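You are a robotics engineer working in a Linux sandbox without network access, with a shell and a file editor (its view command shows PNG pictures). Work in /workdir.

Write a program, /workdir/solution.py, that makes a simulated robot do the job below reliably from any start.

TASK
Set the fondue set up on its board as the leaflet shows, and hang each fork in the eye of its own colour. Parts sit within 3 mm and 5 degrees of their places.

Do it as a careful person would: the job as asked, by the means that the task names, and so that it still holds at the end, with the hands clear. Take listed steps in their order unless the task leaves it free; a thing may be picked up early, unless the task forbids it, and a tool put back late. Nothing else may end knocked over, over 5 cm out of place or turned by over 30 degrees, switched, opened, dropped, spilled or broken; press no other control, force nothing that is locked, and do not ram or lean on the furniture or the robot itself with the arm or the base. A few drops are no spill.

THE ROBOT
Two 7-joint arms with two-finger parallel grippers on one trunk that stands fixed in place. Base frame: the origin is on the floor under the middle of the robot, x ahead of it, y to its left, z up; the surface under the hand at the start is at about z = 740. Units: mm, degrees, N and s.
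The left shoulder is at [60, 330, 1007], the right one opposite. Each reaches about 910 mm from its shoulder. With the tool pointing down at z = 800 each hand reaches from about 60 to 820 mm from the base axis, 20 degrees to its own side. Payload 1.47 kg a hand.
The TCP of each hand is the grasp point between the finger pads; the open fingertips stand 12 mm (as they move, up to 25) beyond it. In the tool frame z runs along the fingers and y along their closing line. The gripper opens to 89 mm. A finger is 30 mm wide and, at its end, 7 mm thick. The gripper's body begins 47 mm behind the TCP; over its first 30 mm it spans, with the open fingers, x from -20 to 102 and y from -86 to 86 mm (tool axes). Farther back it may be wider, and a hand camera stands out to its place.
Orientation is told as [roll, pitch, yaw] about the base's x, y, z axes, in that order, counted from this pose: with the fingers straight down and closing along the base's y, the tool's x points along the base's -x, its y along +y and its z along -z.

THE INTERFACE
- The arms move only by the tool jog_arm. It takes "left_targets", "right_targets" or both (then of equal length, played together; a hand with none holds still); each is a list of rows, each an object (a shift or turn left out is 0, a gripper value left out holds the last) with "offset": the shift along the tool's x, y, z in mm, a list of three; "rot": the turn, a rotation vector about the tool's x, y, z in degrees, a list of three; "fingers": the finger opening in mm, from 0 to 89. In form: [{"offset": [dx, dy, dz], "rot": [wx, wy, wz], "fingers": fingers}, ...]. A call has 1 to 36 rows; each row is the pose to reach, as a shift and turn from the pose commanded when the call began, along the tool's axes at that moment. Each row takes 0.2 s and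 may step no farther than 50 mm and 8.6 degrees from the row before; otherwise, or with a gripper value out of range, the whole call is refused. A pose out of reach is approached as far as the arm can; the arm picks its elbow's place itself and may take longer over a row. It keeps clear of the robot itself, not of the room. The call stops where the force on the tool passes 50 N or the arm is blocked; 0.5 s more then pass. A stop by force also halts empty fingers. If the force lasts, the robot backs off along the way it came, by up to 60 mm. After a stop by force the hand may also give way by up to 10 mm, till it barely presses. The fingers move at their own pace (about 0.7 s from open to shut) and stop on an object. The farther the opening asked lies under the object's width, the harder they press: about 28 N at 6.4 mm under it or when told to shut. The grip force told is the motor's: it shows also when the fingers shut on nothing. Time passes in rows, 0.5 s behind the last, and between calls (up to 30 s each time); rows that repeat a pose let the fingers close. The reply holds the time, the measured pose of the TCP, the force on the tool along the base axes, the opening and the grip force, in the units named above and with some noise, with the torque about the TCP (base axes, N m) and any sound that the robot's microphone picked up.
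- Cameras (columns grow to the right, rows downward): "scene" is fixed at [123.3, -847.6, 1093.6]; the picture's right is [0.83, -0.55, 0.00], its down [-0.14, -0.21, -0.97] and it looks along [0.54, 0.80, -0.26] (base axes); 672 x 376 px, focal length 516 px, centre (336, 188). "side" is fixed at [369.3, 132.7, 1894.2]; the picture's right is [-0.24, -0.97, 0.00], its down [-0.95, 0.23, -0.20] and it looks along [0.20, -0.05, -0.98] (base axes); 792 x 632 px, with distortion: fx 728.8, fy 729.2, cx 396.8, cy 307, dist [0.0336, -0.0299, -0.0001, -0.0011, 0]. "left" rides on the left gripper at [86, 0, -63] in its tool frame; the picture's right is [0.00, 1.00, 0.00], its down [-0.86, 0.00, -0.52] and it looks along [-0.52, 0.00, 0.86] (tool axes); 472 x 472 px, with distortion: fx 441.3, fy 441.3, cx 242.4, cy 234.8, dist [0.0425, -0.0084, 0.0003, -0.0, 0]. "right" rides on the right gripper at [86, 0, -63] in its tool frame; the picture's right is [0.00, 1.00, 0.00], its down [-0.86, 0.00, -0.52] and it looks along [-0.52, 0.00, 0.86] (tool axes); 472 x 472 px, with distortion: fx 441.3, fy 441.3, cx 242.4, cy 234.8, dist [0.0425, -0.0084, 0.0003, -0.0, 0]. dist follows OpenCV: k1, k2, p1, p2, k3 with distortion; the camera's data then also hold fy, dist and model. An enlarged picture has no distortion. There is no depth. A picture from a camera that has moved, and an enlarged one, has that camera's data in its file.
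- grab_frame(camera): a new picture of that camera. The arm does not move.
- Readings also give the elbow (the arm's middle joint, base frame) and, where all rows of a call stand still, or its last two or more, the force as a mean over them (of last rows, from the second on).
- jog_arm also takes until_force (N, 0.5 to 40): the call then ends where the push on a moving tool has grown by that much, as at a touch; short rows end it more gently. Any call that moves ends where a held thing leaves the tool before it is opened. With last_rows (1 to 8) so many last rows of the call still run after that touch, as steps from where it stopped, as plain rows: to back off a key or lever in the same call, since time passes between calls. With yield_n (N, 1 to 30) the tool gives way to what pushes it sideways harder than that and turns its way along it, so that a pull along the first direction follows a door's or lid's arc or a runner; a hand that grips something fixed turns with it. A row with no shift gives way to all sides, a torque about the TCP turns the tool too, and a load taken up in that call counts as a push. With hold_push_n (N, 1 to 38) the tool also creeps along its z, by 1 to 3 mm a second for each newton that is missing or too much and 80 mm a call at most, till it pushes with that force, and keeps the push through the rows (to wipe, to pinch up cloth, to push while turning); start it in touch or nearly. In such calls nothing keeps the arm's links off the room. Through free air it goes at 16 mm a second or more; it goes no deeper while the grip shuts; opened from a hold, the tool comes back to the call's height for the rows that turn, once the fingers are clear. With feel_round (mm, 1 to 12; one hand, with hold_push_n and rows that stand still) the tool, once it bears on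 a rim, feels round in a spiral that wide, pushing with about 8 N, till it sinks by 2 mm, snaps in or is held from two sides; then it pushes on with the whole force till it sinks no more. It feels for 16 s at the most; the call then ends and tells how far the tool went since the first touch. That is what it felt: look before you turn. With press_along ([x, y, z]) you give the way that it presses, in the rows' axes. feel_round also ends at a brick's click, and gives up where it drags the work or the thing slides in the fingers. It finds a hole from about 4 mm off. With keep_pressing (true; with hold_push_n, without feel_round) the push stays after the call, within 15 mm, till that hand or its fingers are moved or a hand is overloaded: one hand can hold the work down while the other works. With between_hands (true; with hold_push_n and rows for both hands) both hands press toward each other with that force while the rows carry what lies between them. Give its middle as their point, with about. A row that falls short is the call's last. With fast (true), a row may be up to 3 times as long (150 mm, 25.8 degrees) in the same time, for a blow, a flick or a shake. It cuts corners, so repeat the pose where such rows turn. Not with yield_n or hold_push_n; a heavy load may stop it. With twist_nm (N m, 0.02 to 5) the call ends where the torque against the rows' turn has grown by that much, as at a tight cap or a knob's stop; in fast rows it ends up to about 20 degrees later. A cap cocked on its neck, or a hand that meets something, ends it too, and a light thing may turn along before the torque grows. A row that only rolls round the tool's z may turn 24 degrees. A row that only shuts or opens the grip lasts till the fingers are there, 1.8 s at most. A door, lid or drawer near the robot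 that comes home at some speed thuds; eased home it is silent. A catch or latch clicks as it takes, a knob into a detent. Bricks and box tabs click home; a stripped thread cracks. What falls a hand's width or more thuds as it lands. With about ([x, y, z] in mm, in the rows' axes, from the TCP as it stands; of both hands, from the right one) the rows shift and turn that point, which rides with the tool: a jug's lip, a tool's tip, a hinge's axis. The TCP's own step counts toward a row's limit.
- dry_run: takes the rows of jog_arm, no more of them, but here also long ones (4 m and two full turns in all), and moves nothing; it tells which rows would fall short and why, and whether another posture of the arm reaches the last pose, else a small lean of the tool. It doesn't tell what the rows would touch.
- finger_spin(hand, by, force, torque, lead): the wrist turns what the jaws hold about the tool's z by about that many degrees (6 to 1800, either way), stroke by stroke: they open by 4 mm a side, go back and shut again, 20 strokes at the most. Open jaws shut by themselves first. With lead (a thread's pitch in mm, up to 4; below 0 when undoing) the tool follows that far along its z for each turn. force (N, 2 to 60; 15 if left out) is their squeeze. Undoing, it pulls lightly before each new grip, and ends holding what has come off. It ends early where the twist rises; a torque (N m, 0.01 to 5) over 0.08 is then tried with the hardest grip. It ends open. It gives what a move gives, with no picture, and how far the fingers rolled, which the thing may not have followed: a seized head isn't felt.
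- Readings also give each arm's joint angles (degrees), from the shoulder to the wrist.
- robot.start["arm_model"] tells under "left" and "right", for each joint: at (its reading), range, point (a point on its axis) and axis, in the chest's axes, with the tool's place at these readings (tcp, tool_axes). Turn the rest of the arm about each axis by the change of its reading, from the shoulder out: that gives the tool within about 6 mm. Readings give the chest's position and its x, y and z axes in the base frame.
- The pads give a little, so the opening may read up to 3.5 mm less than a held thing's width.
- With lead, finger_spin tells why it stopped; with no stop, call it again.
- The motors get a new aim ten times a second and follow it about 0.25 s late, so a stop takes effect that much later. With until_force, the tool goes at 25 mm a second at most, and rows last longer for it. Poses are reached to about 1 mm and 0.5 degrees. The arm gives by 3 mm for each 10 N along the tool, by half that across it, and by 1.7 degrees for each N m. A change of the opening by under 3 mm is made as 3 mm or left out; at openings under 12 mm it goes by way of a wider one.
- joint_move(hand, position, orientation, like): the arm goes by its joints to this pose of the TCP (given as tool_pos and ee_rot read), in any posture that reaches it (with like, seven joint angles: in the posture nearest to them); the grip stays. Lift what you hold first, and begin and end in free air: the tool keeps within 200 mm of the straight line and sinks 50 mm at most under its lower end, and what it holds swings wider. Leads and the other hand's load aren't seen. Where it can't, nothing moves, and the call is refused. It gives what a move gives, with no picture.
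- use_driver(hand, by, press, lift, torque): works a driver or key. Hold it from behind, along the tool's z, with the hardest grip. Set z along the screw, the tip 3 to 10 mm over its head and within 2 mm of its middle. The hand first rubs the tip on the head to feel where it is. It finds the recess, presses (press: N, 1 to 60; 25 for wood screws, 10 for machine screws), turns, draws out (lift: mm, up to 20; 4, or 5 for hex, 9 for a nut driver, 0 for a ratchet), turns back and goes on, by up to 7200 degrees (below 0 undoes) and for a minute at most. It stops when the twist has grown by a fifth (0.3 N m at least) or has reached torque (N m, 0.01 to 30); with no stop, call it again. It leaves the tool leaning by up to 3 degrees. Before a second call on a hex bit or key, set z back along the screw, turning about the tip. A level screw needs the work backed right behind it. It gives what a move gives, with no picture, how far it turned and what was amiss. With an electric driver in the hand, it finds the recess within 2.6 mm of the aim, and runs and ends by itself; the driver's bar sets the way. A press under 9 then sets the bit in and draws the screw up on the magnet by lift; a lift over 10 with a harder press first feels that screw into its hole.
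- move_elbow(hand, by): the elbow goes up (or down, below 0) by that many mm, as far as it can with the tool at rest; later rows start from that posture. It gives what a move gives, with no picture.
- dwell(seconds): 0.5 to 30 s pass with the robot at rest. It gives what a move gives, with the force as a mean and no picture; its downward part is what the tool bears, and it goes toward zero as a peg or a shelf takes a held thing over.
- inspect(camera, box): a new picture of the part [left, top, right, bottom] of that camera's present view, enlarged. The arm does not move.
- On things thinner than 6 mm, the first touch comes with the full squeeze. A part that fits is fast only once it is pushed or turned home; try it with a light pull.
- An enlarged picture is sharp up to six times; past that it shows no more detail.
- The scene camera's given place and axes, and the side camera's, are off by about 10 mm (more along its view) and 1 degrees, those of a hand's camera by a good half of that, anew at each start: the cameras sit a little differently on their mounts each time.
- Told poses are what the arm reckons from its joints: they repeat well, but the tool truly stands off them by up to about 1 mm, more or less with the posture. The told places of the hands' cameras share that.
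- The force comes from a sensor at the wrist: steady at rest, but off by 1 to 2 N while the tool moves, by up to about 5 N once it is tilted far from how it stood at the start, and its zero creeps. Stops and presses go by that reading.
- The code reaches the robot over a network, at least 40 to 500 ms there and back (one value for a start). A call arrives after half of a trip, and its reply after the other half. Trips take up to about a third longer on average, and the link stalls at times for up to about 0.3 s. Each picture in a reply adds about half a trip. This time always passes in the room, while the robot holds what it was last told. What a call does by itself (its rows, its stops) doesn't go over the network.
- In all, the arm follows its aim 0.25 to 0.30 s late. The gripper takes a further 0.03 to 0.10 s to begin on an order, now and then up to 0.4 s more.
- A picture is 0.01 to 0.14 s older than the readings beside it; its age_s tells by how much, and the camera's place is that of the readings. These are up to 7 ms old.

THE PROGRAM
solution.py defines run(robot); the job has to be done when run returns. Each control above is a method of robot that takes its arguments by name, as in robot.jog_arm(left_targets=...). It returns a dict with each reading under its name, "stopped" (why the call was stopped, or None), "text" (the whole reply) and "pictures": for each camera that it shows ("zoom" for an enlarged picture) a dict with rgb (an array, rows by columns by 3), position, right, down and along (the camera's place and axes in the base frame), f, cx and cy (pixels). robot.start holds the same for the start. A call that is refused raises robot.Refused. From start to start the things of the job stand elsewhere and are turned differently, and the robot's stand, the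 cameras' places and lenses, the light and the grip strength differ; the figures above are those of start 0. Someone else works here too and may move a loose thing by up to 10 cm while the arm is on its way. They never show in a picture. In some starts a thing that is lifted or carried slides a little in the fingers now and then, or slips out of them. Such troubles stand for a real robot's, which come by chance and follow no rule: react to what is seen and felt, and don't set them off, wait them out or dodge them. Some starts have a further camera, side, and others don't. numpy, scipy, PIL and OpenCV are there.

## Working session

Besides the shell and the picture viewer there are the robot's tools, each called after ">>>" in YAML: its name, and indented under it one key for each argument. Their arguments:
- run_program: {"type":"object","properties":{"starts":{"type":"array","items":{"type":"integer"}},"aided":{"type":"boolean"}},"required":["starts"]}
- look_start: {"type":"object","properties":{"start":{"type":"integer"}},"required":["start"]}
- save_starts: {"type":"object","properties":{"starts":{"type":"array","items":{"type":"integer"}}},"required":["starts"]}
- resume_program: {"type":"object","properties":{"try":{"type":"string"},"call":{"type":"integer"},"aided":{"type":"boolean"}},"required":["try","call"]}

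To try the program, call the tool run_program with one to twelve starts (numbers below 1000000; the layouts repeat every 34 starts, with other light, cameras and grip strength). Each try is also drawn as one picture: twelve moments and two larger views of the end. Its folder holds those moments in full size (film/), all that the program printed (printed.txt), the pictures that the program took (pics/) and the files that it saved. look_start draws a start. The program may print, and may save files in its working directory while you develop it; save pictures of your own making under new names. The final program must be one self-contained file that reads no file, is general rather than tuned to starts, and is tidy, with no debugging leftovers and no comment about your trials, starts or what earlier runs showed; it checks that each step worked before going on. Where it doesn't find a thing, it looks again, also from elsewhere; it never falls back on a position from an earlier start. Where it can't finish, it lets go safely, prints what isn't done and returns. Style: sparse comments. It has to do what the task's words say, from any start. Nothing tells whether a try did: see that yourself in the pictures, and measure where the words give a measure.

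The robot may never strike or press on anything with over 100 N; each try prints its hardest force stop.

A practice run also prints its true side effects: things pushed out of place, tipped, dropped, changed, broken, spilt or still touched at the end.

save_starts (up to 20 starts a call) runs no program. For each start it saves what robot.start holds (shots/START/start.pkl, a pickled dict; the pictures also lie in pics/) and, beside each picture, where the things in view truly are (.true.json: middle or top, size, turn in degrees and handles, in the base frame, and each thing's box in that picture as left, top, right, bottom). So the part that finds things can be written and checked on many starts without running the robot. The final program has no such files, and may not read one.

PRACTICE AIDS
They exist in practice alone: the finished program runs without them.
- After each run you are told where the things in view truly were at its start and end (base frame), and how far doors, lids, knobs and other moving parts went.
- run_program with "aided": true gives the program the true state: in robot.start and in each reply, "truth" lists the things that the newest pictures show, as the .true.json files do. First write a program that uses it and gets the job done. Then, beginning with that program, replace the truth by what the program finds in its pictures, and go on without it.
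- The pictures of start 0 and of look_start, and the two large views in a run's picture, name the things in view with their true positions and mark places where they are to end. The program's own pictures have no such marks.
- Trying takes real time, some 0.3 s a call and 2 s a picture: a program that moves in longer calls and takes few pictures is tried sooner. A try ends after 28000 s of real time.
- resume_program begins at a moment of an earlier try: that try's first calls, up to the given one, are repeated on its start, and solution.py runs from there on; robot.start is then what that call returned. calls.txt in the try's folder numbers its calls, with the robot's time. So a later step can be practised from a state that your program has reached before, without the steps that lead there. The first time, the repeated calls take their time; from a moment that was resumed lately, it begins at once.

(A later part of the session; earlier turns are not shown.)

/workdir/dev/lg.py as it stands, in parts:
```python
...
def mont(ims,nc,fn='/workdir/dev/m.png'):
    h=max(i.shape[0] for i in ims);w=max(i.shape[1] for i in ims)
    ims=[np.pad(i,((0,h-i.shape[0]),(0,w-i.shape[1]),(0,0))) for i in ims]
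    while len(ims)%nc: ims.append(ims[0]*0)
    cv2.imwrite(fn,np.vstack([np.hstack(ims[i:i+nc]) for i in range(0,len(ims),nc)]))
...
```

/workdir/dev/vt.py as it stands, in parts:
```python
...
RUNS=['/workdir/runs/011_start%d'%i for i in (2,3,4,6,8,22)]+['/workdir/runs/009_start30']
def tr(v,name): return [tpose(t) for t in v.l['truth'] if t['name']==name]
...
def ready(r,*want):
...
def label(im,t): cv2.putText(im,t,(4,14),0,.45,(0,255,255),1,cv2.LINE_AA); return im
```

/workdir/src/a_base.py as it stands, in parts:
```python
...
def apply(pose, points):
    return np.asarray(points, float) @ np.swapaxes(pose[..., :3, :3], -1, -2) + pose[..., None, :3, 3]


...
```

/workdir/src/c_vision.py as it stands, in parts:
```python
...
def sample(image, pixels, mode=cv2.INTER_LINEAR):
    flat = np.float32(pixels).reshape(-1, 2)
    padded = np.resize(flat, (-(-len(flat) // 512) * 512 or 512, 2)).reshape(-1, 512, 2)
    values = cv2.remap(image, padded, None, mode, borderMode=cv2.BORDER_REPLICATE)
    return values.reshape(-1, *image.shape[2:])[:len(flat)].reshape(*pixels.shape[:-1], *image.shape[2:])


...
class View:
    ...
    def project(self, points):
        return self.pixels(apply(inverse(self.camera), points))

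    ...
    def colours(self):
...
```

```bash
        via = (start + goal)[:3, 3] / 2 - (back, 0, 0)
        line = np.vstack([segment(start[:3, 3], via, 12), segment(via, goal[:3, 3], 12)])
        heights = np.arange(start[2, 3] + 50, TABLE + 330, 10)
        gaps = [room_gaps(np.c_[line[:, :2], np.full(len(line), z)], 0, widened).min() for z in heights]
        height = next((z for z, gap in zip(heights, gaps) if gap > 25), heights[-1])
        ways.append((height + back / 3, via, height))
    return min(ways, key=lambda way: way[0])[1:]


class Job(Room):
    """Puts the things in their places."""

    def pick_keys(self, thing, grip):
        tool = thing.pose @ grip
        return [thing.kind.viewpoint(thing.pose, tool), tool @ shift(z=-LOOK_BACK), tool]

    def leave_keys(self, thing, goal, grip):
        tool = goal @ grip
        return [tool, tool @ shift(z=-45), thing.kind.viewpoint(goal, tool)]

    def usable_grips(self, thing):
        tips = [(x, 0, fingertip(thing.kind.width)) for x in (15, -15)]
        return [(cost, grip) for cost, grip in thing.kind.grips
                if apply(thing.pose @ grip, tips)[:, 2].min() > TABLE + 0.6]

    def plan_upright(self, thing, goal, period):
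        """A grip, and a way on which the thing stays upright."""
        kind, start, obstacles = thing.kind, thing.pose, self.obstacles(but=thing)
        via, height = carry_way(start, goal, kind.sweep, obstacles)
        top, yaw, options = max(height, goal[2, 3] + 90), yaw_of(start), []
        for hand in self.hands:
            natural = hand.bearing(goal) - hand.bearing(start)
            first = wrap(yaw_of(goal) - yaw, period) if period else natural
            spins = [first + n * (period or 30) for n in range(-2, 3) if abs(first + n * period) < 280]
            for cost, grip in self.usable_grips(thing):
                tool = start @ grip
                swing = abs(wrap(yaw_of(tool) - hand.bearing(tool)))
                if swing > 100 and lean_of(tool) < 165:
                    continue
                pick = self.pick_keys(thing, grip)
                for spin in spins:
                    end = standing(*goal[:3, 3], yaw + spin)
                    way = [at_height(start, height), standing(*via[:2], top, yaw + spin / 2), at_height(end, top)]
                    keys = pick + [pose @ grip for pose in way] + self.leave_keys(thing, end, grip)
                    effort = cost + 0.04 * swing + 0.03 * abs(spin - natural) + 2 * (hand in self.parked)
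                    options.append((effort, hand, (grip, way), keys))
        return choose(options, [2, 3, 2, 5, 5, 4, 2, 2], kind.opening, obstacles)

    def plan_lift(self, thing):
        """A grip on a lying thing, for a hand that can also stand it in its place."""
        options = [(cost + 5 * (hand.side > 0), hand, (grip, [shift(z=190) @ thing.pose]),
                    self.pick_keys(thing, grip) + [shift(z=190) @ thing.pose @ grip])
                   for hand in self.hands for cost, grip in self.usable_grips(thing)]
        while options:
            plan = choose(options, [2, 3, 5], thing.kind.opening, self.obstacles(but=thing))
            if plan is None or self.plan_stand(plan.hand, thing, plan.choice[0]):
                return plan
            options = [option for option in options if option[1] is not plan.hand]
        return None

    def plan_stand(self, hand, thing, grip):
        place, options = self.board @ thing.place, []
        for swing in range(-105, 106, 15):
            goal = standing(*place[:3, 3], hand.bearing(place) + swing + 180)
            above = shift(z=thing.kind.engage + 10) @ goal
            keys = [above @ shift(120, 0, 30) @ grip, above @ grip] + self.leave_keys(thing, goal, grip)
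            options.append((0.1 * abs(swing), hand, None, keys))
        return choose(options, [3, 5, 2, 2], thing.kind.opening, self.obstacles(but=thing))

    def plan_stopover(self, thing):
        """A way to a free spot nearer to the robot, where the thing can be taken anew."""
        obstacles, side = self.obstacles(but=thing), np.sign(thing.pose[1, 3])
        spots = np.array([(x, y, TABLE) for x in range(400, 700, 30) for y in range(-600, 601, 30)], float)
        spots = spots[room_gaps(spots, thing.kind.sweep, obstacles) > 25]
        for spot_ in spots[np.argsort(length(spots[:, :2] - (560, side * 330)))][:12:4]:
            plan = self.plan_upright(thing, frame(spot_), 0)
            if plan:
                return plan
        raise Setback("no hand can take it to its place")

    def holds(self, hand, kind):
        return hand.opening == 0 and abs(hand.gap - kind.width) < 4.5

    def pick(self, plan, thing):
        """Takes the thing; gives its pose in the tool's frame."""
        hand, kind, (grip, _), planned = plan.hand, thing.kind, plan.choice, thing.pose
        self.go(plan)
        hand.fingers(kind.opening)
        for step, span in enumerate((12, 5)):
            hand.move(self.pick_keys(thing, grip)[step])
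            self.confirm(hand.look(), thing, span)
        if offset(thing.pose, planned) > 9:
            raise Setback("it has been moved")
        tool = thing.pose @ grip
        hand.move(tool @ shift(z=-42))
        if hand.feel(tool, 5, 4) and apart(hand.pose, tool)[0] > 2.5:
            raise Setback("the fingers met something")
        hand.fingers(0)
        if not self.holds(hand, kind):
            raise Setback(f"the fingers closed to {hand.gap:.0f} mm")
        held = inverse(hand.pose) @ thing.pose
        return shift(y=inverse(grip)[1, 3] - held[1, 3]) @ held

    def measure_held(self, view, kind, held):
        """The pose in the tool's frame of the thing that is held; it may have slid between the pads."""
        pose, pads, droop = view.tool @ held, view.tool @ shift(z=16), 2.5 if kind.period else 0.4
        firm = track(view, kind.shape, pose, (1.5, 1.5, 0, droop * bool(kind.period), 0, 0),
                     (1, 1, 1, droop, 1.2, droop), pads, lever=40)
        slid = track(view, kind.shape, firm.pose, (10, 0, 10, 0, 10, 0), (3, 0.5, 3, droop, 3, droop), pads, lever=40)
        return inverse(view.tool) @ (slid if slid.edges > firm.edges + 0.07 else firm).pose

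    def sight(self, hand, thing, held, board=None):
        """Measures the held thing and the board with one look."""
        kind, view = thing.kind, hand.look()
        close = view
        if kind.lies:
            ends = view.project(apply(view.tool @ held, [(0, 0, z) for z in kind.extent]))
            half = np.ptp(ends, axis=0).max() / 2 + 42
            middle = np.clip(ends.mean(0) - (0, 8), half, view.size - half)
            close = hand.look(np.r_[middle - half, middle + half].astype(int).tolist())
        held = self.measure_held(close, kind, held)
        others = [(kind.shape, view.tool @ held)]
        if board is None:
            return held, self.measure_board(view, others=others)
        return held, self.measure_board(close, board, others, 0)

    def lower(self, hand, kind, tool):
        """Goes down until the thing bears; gives how far above the tool's pose that was."""
        force = kind.weight + 3
        stages = [(kind.engage - 25, 1.5), (8, 5)] if kind.engage > 40 else []
        for height, pace in stages + [(-8 - kind.weight, 1.5)]:
            if hand.feel(shift(z=height) @ tool, force, pace):
                break
        else:
            raise BoardLost("nothing bears it in its place")
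        if not self.holds(hand, kind):
            raise Setback("it slipped out")
        return hand.pose[2, 3] - tool[2, 3]

    def deliver(self, hand, thing, held):
        """Brings the held thing from above its place into it; gives its pose."""
        kind, snug = thing.kind, min(thing.kind.engage / 2, 5)
        held, board = self.sight(hand, thing, held)
        below = [other for other in self.things if other.sits is not None and offset(other.place, thing.place) < 1]
        drift = shift(*0.5 * (below[-1].sits - below[-1].place)[:2, 3]) if below else np.eye(4)
        for attempt in range(4):
            for again in (True, False):
                goal = turned_like(board @ drift @ thing.place, hand.pose @ held, kind.period)
                hand.move(shift(z=kind.engage + 10) @ goal @ inverse(held), pace=25)
                if again:
                    held, board = self.sight(hand, thing, held, board)
                    hand.aim = hand.pose
            miss = goal @ shift(*spot(120 * attempt, min(attempt, 1)))
            high = self.lower(hand, kind, miss @ inverse(held))
            if snug < high < kind.engage + 4 and not kind.period and not kind.lies:
                hand.feel_round(3)
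                high = (hand.pose @ held)[2, 3] - goal[2, 3]
            if high <= snug:
                return goal
            hand.move(at_height(hand.aim, (goal @ inverse(held))[2, 3] + kind.engage + 10), pace=15)
        raise Setback("it does not go in")

    def let_go(self, hand, thing, pose):
        grip = inverse(pose) @ hand.aim
        hand.fingers(min(thing.kind.width + 11, thing.kind.opening))
        hand.move(*self.leave_keys(thing, pose, grip)[1:])

    def transfer(self, thing):
        """One try at bringing a loose thing into its place."""
        kind = thing.kind
        if kind.lies:
            plan = self.plan_lift(thing)
            if plan is None:
                raise Setback("no hand can take it")
        else:
            plan = self.plan_upright(thing, self.board @ thing.place, kind.period)
        stopover = plan is None
        plan = plan or self.plan_stopover(thing)
        hand, (grip, way) = plan.hand, plan.choice
        held = self.pick(plan, thing)
        origin, thing.pose = thing.pose, None
        way = [at_height(origin, way[0][2, 3])] + way[1:]
        hand.move(way[0] @ inverse(held), pace=25)
        lifted = Plan(hand, None, hand.posture, 0, 0)
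        load = np.c_[apply(held, segment((0, 0, kind.extent[0]), (0, 0, kind.extent[1]), 7)), np.full(7, 14)]
        try:
            if kind.lies:
                stand = self.plan_stand(hand, thing, grip)
                if stand is None:
                    raise Setback("the hand cannot stand it in its place")
                self.go(stand, load)
                hand.move(hand.aim)
            else:
                hand.move(*[pose @ inverse(held) for pose in way[1:]], pace=25)
            if stopover:
                return self.set_down(hand, thing, at_height(way[-1], TABLE), held)
            goal = self.deliver(hand, thing, held)
        except Setback:
            if self.holds(hand, kind):
                hand.move(at_height(hand.aim, max(hand.aim[2, 3], (way[-1] @ inverse(held))[2, 3])), pace=25)
                if kind.lies:
                    self.go(lifted, load)
                else:
                    hand.move(*[pose @ inverse(held) for pose in way[-2::-1]], pace=25)
                self.set_down(hand, thing, origin, held)
            raise
        self.let_go(hand, thing, goal)
        if not self.verify(hand.look(), thing, goal):
            raise Setback("it sits badly")

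    def set_down(self, hand, thing, pose, held):
        tool = pose @ inverse(held)
        hand.move(shift(z=35) @ tool, pace=25)
        hand.feel(shift(z=-8 - thing.kind.weight) @ tool, thing.kind.weight + 3)
        self.let_go(hand, thing, pose)
        thing.pose = pose

    def withdraw(self, hand):
        """Opens the fingers a little and rises into free air."""
        if hand.opening == 0:
            hand.fingers(hand.gap + 11)
        for back in (0, 50):
            try:
                pose = hand.aim @ shift(z=-back)
                return hand.move(pose, at_height(pose, max(pose[2, 3], TABLE + 250)), pace=25)
            except Setback:
                continue

    def fit(self, thing):
        """Brings the thing into its place, with several tries; gives what is amiss, or None."""
        hints, trouble = [], None
        for _ in range(6):
            try:
                if isinstance(trouble, BoardLost):
                    self.refind_board()
                if thing.pose is None:
                    self.find(thing, hints)
                hints = [thing.pose[:3, 3]]
                self.transfer(thing)
                if thing.sits is not None:
                    return None
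            except Setback as setback:
                trouble = setback
                for hand in set(self.hands) - self.parked:
                    hints.insert(0, hand.pose[:3, 3])
                    self.withdraw(hand)
                if str(setback) != "it sits badly":
                    thing.pose = None
        return trouble

    def work(self):
        self.survey()
        for thing in self.things:
            trouble = self.fit(thing)
            if trouble:
                raise Setback(f"{thing.name}: {trouble}")


def run(robot):
    job = Job(robot)
    try:
        job.work()
    except Setback as setback:
        print("Stopped:", setback)
    for hand in sorted(job.hands, key=lambda hand: hand in job.parked):
        try:
            job.park(hand)
        except Setback as setback:
            print("Not parked:", setback)
    undone = [thing.name for thing in job.things if thing.sits is None]
    print("Not done: " + (", ".join(undone) or "everything") if undone or not job.things else "The fondue set is up.")
EOF
cd dev && sed -i "s/('a_base.py','b_arm.py','c_vision.py','d_shapes.py')/('a_base.py','b_arm.py','c_vision.py','d_shapes.py','e_things.py','f_job.py')/" vt.py && cat > v8.py <<'EOF'
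from vt import *
TN={'snuffer':'burner snuffer','pot':'fondue pot'}
def tname(n): return TN.get(n,'stove leg' if 'leg' in n else n.replace(' fork',' fondue fork'))
def room(r,V):
    J=Job.__new__(Job); J.surveyed=False; J.things=[]; J.parked=set(); J.board=[T for v in V for T in tr(v,'fondue board')][0]; return J
if __name__=='__main__':
  ims=[]
  for r in RUNS:
    V=ready(r,'survey'); J=room(r,V); t0=time.time(); J.find_leaflet(V); t1=time.time(); J.things=fondue_set(J.board)
    ag=agreement; log=[]
    def agreement(views,shape,pose,ag=ag): s=ag(views,shape,pose); log.append((s,shape,pose)); return s
    J.identify(V,J.things); agreement=ag
    print(r,'%.1f %.1f'%(t1-t0,time.time()-t1),'leaflet',J.leaflet[:2,3],round(yaw_of(J.leaflet)),'%.2f'%paint_score(V,J.leaflet[None],LEAFLET)[0]); out=[]
    for t in J.things:
        T=[T for v in V for T in tr(v,tname(t.name))]
        if t.pose is None: out.append(t.name+' MISSING'); continue
        sc=[s for s,sh,p in log if p is t.pose][0]; same=[u.pose for u in J.things if u.kind is t.kind and u.pose is not None]
        alt=max([s for s,sh,p in log if sh is t.kind.shape and all(offset(p,u)>15 or (t.kind.shape.reach and abs(wrap(apart(p,u)[1],t.kind.shape.period))>20) for u in same) and room_gaps(at_height(p,TABLE)[None,:3,3],0,J.fixtures())[0]>8]+[0])
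        out.append('%s %.2f/%.2f d%.1f'%(t.name.split()[-1 if 'fork' not in t.name else 0],sc,alt,min([offset(t.pose,U) for U in T]+[99]))+(' a%.0f'%wrap(apart(t.pose,T[0])[1],t.kind.shape.period) if T and t.kind.shape.reach else '')+(' slat %.0f'%wrap(np.degrees(t.holder[0][2])-yaw_of(T[0]),180) if t.holder and 'ring' in t.name else ''))
    print('   ',' | '.join(out))
    for v in (V[2],V[6]):
        im=(v.rgb[...,::-1]*255).astype(np.uint8).copy(); P=v.project(apply(J.leaflet,[(150,210,260),(0,210,0),(0,-210,0),(150,-210,260)])); 
        c=[(0,y,0) for y in np.linspace(-210,210,30)]+[(z*LEAFLET_LEAN,y,z) for y in(-210,210) for z in range(0,260,10)]
        for u in v.project(apply(J.leaflet,c)): cv2.circle(im,(int(u[0]),int(u[1])),2,(255,0,255),-1)
        ims.append(cv2.resize(im,None,fx=.55,fy=.55,interpolation=cv2.INTER_AREA))
  mont(ims,8)
EOF
OMP_NUM_THREADS=1 python v8.py
```

```text
/workdir/runs/011_start2 1.0 24.2 leaflet [870.39 -70.97] 19 0.79Traceback (most recent call last):
  File "/workdir/dev/v8.py", line 17, in <module>
    sc=[s for s,sh,p in log if p is t.pose][0]; same=[u.pose for u in J.things if u.kind is t.kind and u.pose is not None]
       ~~~~~~~~~~~~~~~~~~~~~~~~~~~~~~~~~~~~^^^
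IndexError: list index out of range
```

View /workdir/dev/m.png

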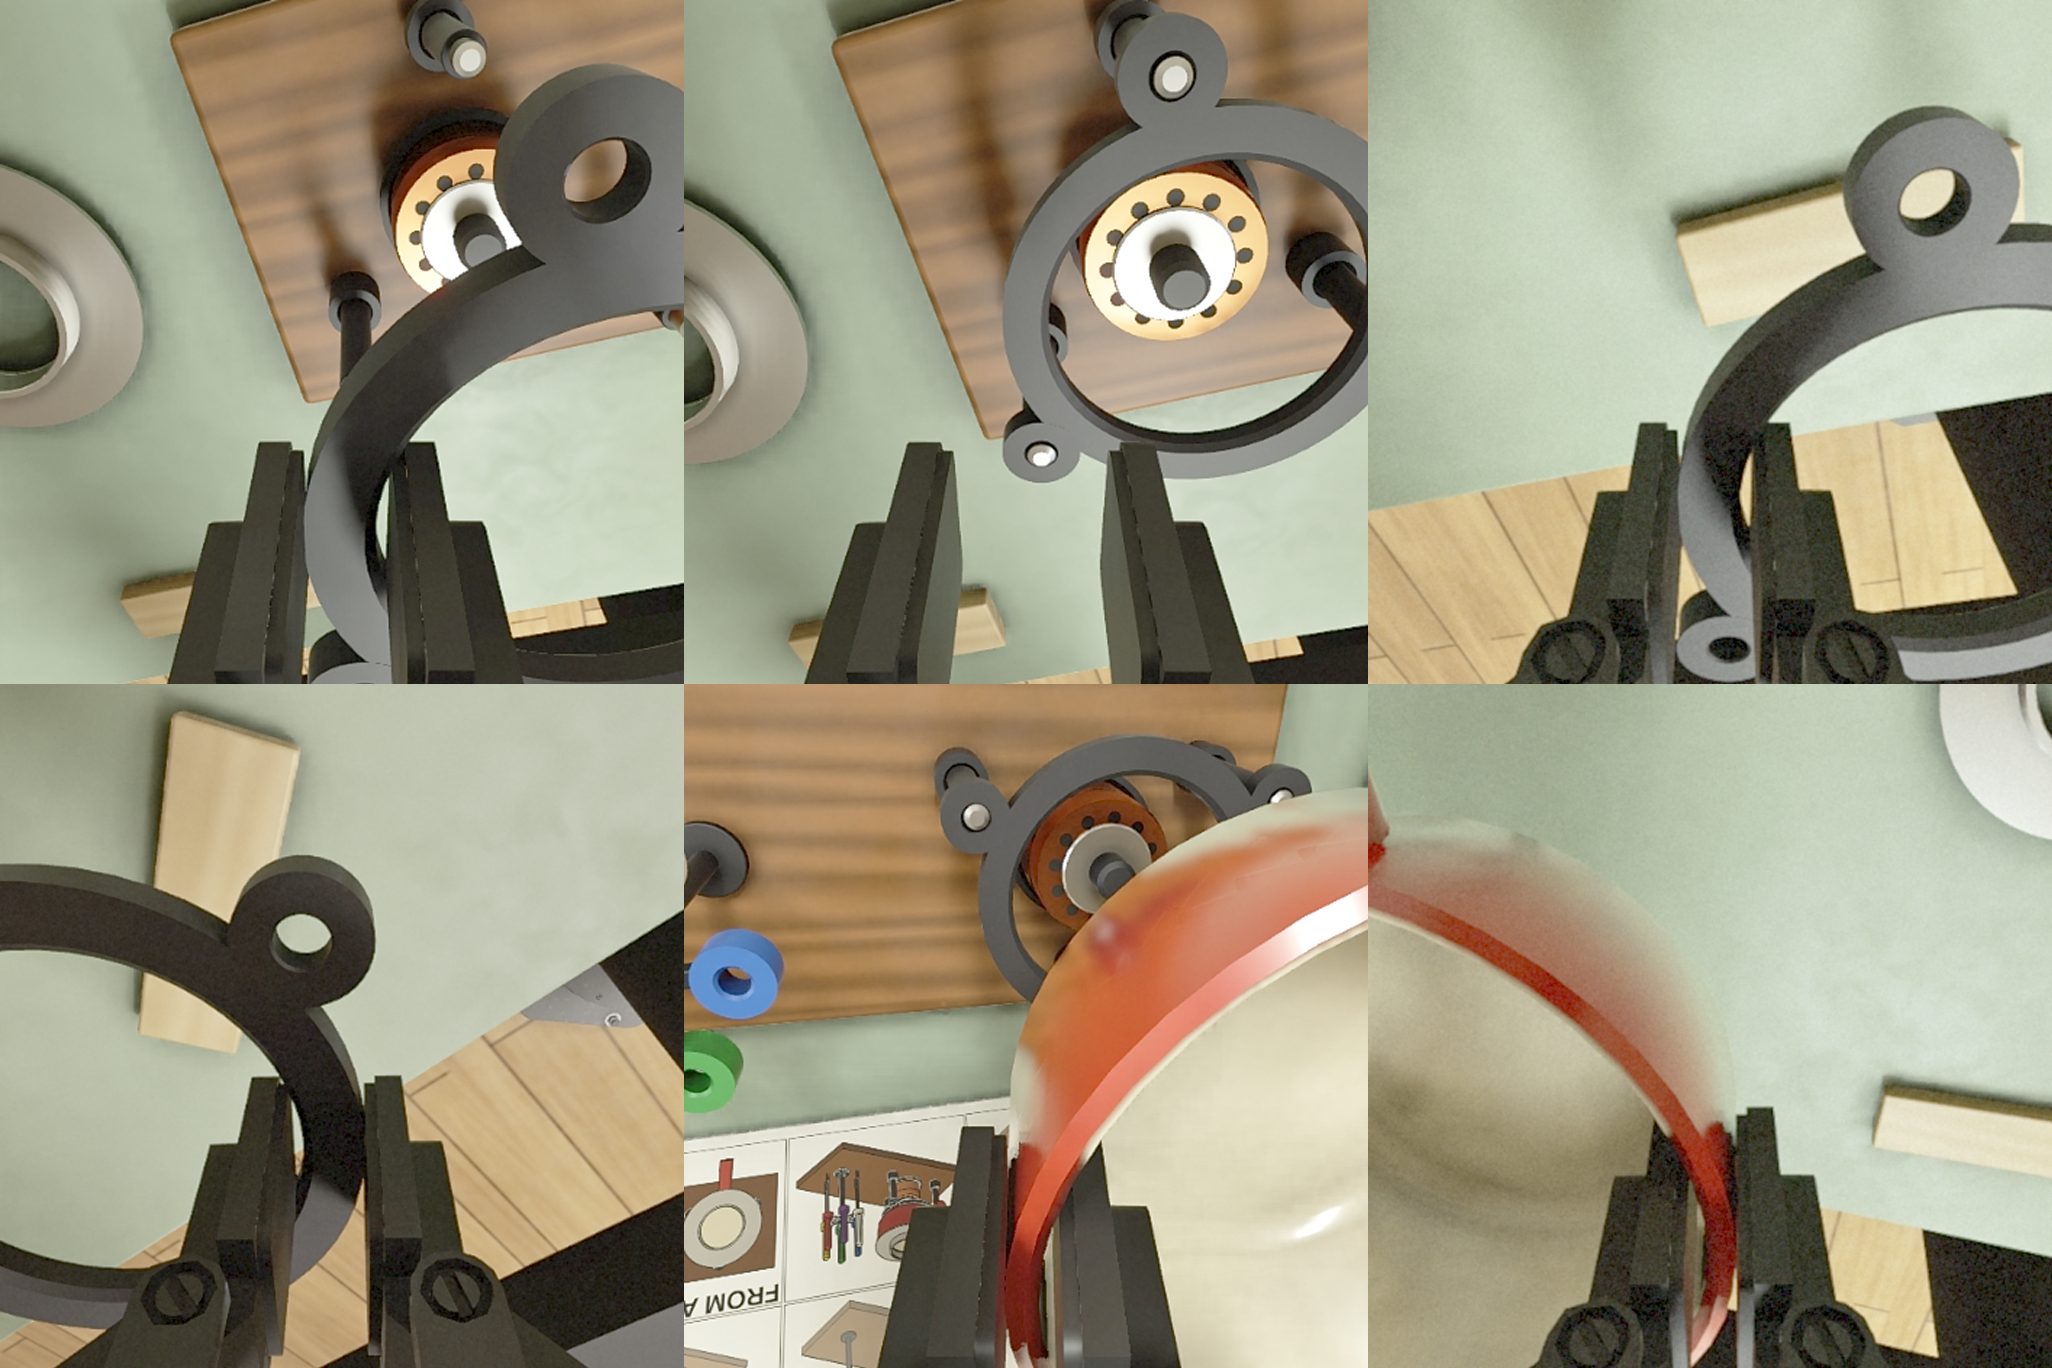

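```bash
cd /workdir/dev && sed -i 's/^from vt import \*/from vt import *\nimport vt/; s/    ag=agreement; log=\[\]/    ag=vt.agreement; log=[]/; s/    J.identify(V,J.things); agreement=ag/    vt.agreement=agreement; J.identify(V,J.things); vt.agreement=ag/' v8.py && OMP_NUM_THREADS=1 python v8.py
```

```text
/workdir/runs/011_start2 0.9 20.9 leaflet [870.39 -70.97] 19 0.79
    bowl 0.88/0.74 d1.1 | tin 0.91/0.58 d1.7 | cover 0.99/0.70 d0.3 | snuffer 0.83/0.51 d1.5 | 1 0.63/0.57 d3.5 | 2 0.63/0.57 d1.0 | 3 0.60/0.57 d0.9 | ring 0.77/0.55 d2.1 a-0 | pot 0.88/0.69 d0.8 a1 | guard 0.84/0.62 d2.7 | green 0.88/0.76 d0.7 a0 | yellow 0.82/0.73 d1.0 a0 | blue 0.90/0.78 d0.7 a0 | red 0.89/0.78 d0.8 a0 | white 0.73/0.63 d0.8 a0 | purple 0.90/0.75 d99.0
/workdir/runs/011_start3 1.0 25.2 leaflet [834.01 -60.42] 5 0.73
    bowl 0.95/0.70 d1.0 | tin 1.00/0.59 d0.5 | cover 0.97/0.71 d0.6 | snuffer 0.85/0.47 d0.8 | 1 0.69/0.53 d0.7 | 2 0.64/0.53 d0.4 | 3 0.61/0.53 d0.2 | ring 0.78/0.57 d0.4 a0 | pot 0.88/0.68 d0.8 a0 | guard 0.85/0.60 d0.6 | green 0.88/0.34 d0.4 a0 | yellow 0.84/0.78 d0.5 a0 | blue 0.90/0.77 d0.2 a0 | red 0.90/0.76 d0.4 a0 | white 0.72/0.60 d0.3 a0 | purple 0.90/0.73 d99.0
/workdir/runs/011_start4 0.9 22.4 leaflet [726.25  95.02] 1 0.72
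    bowl 0.99/0.78 d0.3 | tin 0.91/0.72 d0.9 | cover 0.99/0.80 d0.7 | snuffer 0.85/0.54 d1.5 | 1 0.71/0.52 d1.9 | 2 0.68/0.52 d2.1 | 3 0.65/0.52 d0.9 | ring 0.71/0.47 d0.7 a0 slat -10 | pot 0.94/0.76 d0.9 a0 | guard 0.85/0.55 d0.1 | green 0.87/0.74 d0.6 a0 | yellow 0.89/0.74 d0.9 a0 | blue 0.89/0.76 d1.5 a0 | red 0.90/0.76 d2.0 a0 | white 0.74/0.65 d1.1 a0 | purple 0.89/0.75 d99.0
/workdir/runs/011_start6 0.9 24.2 leaflet [836.41 128.13] 3 0.69
    bowl 0.92/0.68 d2.0 | tin 0.93/0.59 d1.6 | cover 0.98/0.65 d1.0 | snuffer 0.85/0.54 d1.2 | 1 0.66/0.51 d1.3 | 2 0.63/0.51 d1.1 | 3 0.62/0.51 d2.0 | ring 0.78/0.53 d2.1 a0 | pot 0.93/0.73 d0.5 a0 | guard 0.84/0.60 d1.0 | green 0.88/0.74 d0.4 a0 | yellow 0.76/0.75 d1.2 a0 | blue 0.88/0.76 d0.8 a0 | red 0.88/0.77 d0.3 a0 | white 0.65/0.53 d0.7 a0 | purple 0.88/0.78 d99.0
/workdir/runs/011_start8 1.0 25.1 leaflet [796. -16.] -2 0.75
    bowl 0.96/0.77 d0.6 | tin 0.91/0.67 d0.1 | cover 1.00/0.77 d0.5 | snuffer 0.83/0.51 d1.3 | 1 0.66/0.58 d0.3 | 2 0.64/0.58 d0.5 | 3 0.61/0.58 d0.9 | ring 0.82/0.57 d1.5 a-1 | pot 0.88/0.67 d0.7 a1 | guard 0.79/0.60 d1.9 | green 0.89/0.74 d0.3 a1 | yellow 0.77/0.64 d0.4 a0 | blue 0.89/0.76 d0.1 a0 | red 0.88/0.75 d0.3 a0 | white 0.87/0.73 d0.6 a0 | purple 0.89/0.75 d99.0
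/workdir/runs/011_start22 1.0 26.3 leaflet [842.77   3.86] 3 0.75
    bowl 0.99/0.61 d1.0 | tin 0.92/0.74 d1.1 | cover 0.97/0.78 d2.1 | snuffer 0.85/0.64 d2.0 | 1 0.66/0.50 d1.2 | 2 0.63/0.50 d1.2 | 3 0.59/0.50 d2.0 | ring 0.77/0.55 d0.8 a0 | pot 0.84/0.69 d0.9 a0 | guard 0.84/0.58 d1.4 | purple 0.90/0.80 d99.0 | white 0.75/0.64 d1.1 a1 | red 0.88/0.79 d0.7 a0 | blue 0.89/0.79 d0.7 a0 | yellow 0.80/0.77 d99.0 a84 | green 0.88/0.80 d0.8 a1
/workdir/runs/009_start30 0.9 22.0 leaflet [742.87 -16.25] -13 0.70
    bowl 0.97/0.76 d0.7 | tin 0.92/0.64 d0.5 | cover 0.97/0.78 d0.2 | snuffer 0.81/0.52 d1.5 | 1 0.65/0.50 d0.4 | 2 0.63/0.50 d1.0 | leg 3 MISSING | ring 0.71/0.50 d0.7 a0 slat -10 | pot 0.91/0.66 d2.2 a0 | guard 0.80/0.61 d0.4 | green 0.89/0.74 d0.4 a0 | yellow 0.88/0.75 d1.1 a0 | blue 0.89/0.79 d0.9 a0 | red 0.89/0.81 d1.3 a0 | white 0.77/0.67 d1.0 a0 | purple 0.89/0.78 d99.0
```

View /workdir/dev/m.png

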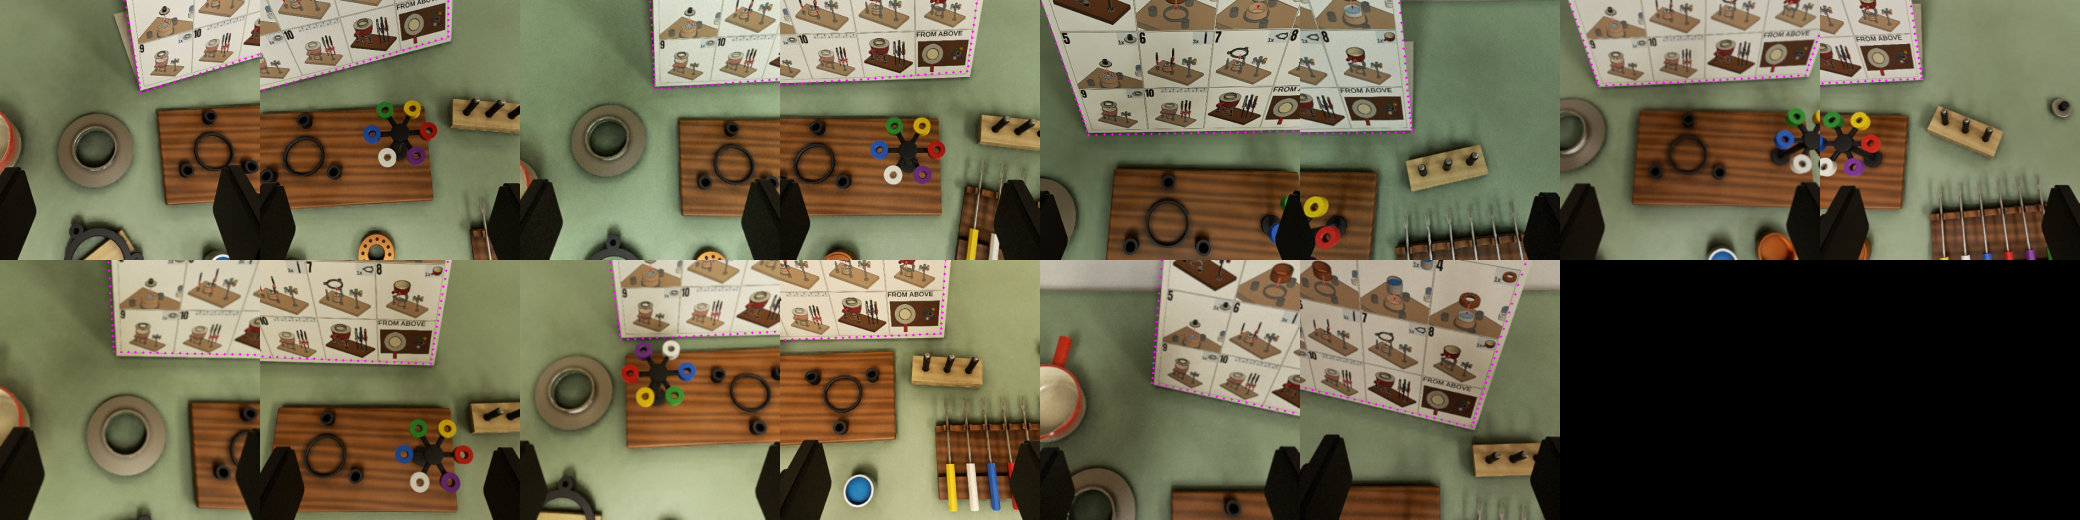

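```bash
cd /workdir/dev && cat > v9.py <<'EOF'
from vt import *
ims=[]
for r,i in ((RUNS[5],7),(RUNS[3],7),(RUNS[0],4),(RUNS[0],3)):
    v=ready(r,'survey')[i]; print(v.hand.balance)
    ims.append((v.rgb[...,::-1]*255).astype(np.uint8))
    for c in ('yellow','white','wood'): ims.append(label(cv2.cvtColor((v.colours[c]*255).astype(np.uint8),cv2.COLOR_GRAY2BGR),c))
    hsv=cv2.cvtColor(cv2.GaussianBlur(v.rgb,(0,0),1)*v.hand.balance,cv2.COLOR_RGB2HSV); ref=np.percentile(hsv[:283,:,2],60)
    for c in('yellow','white'):
        for T in tr(v,c+' fondue fork'):
            u=v.project(apply(T,[(0,0,0),(0,14,0),(0,-14,0),(0,0,25)])); print(c,sample(hsv,u).round(2).tolist(),ref)
mont([cv2.resize(i,None,fx=.8,fy=.8,interpolation=cv2.INTER_AREA) for i in ims],4,'/workdir/dev/m1.png')
EOF
OMP_NUM_THREADS=1 python v9.py | sed 's/\([0-9]\.[0-9][0-9]\)[0-9]*/\1/g'
```

```text
[0.87 1.   1.02]
yellow [[55.13, 0.92, 0.75], [30.48, 0.75, 0.38], [30.48, 0.76, 0.34], [56.5, 0.91, 0.76]] 0.66
white [[83.45, 0.15, 0.79], [30.29, 0.81, 0.31], [31.37, 0.74, 0.31], [88.23, 0.14, 0.81]] 0.66
[0.9 1.  0.9]
yellow [[57.02, 0.83, 0.82], [30.22, 0.64, 0.34], [29.96, 0.64, 0.43], [57.25, 0.81, 0.83]] 0.60
white [[90.88, 0.15, 0.92], [29.42, 0.66, 0.37], [30.32, 0.62, 0.41], [91.62, 0.14, 0.92]] 0.60
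[0.91 1.   0.98]
yellow [[57.63, 0.80, 0.73], [30.89, 0.57, 0.38], [29.62, 0.62, 0.36], [57.70, 0.76, 0.74]] 0.49
white [[111.47, 0.07, 0.80], [29.84, 0.61, 0.40], [29.68, 0.56, 0.37], [118.13, 0.07, 0.81]] 0.49
[0.89 1.   0.96]
yellow [[100.86, 0.23, 0.63], [101.08, 0.23, 0.63], [100.83, 0.23, 0.63], [95.12, 0.28, 0.37]] 0.50
white [[100.87, 0.23, 0.63], [100.83, 0.23, 0.63], [100.94, 0.23, 0.63], [95.56, 0.28, 0.38]] 0.50
```

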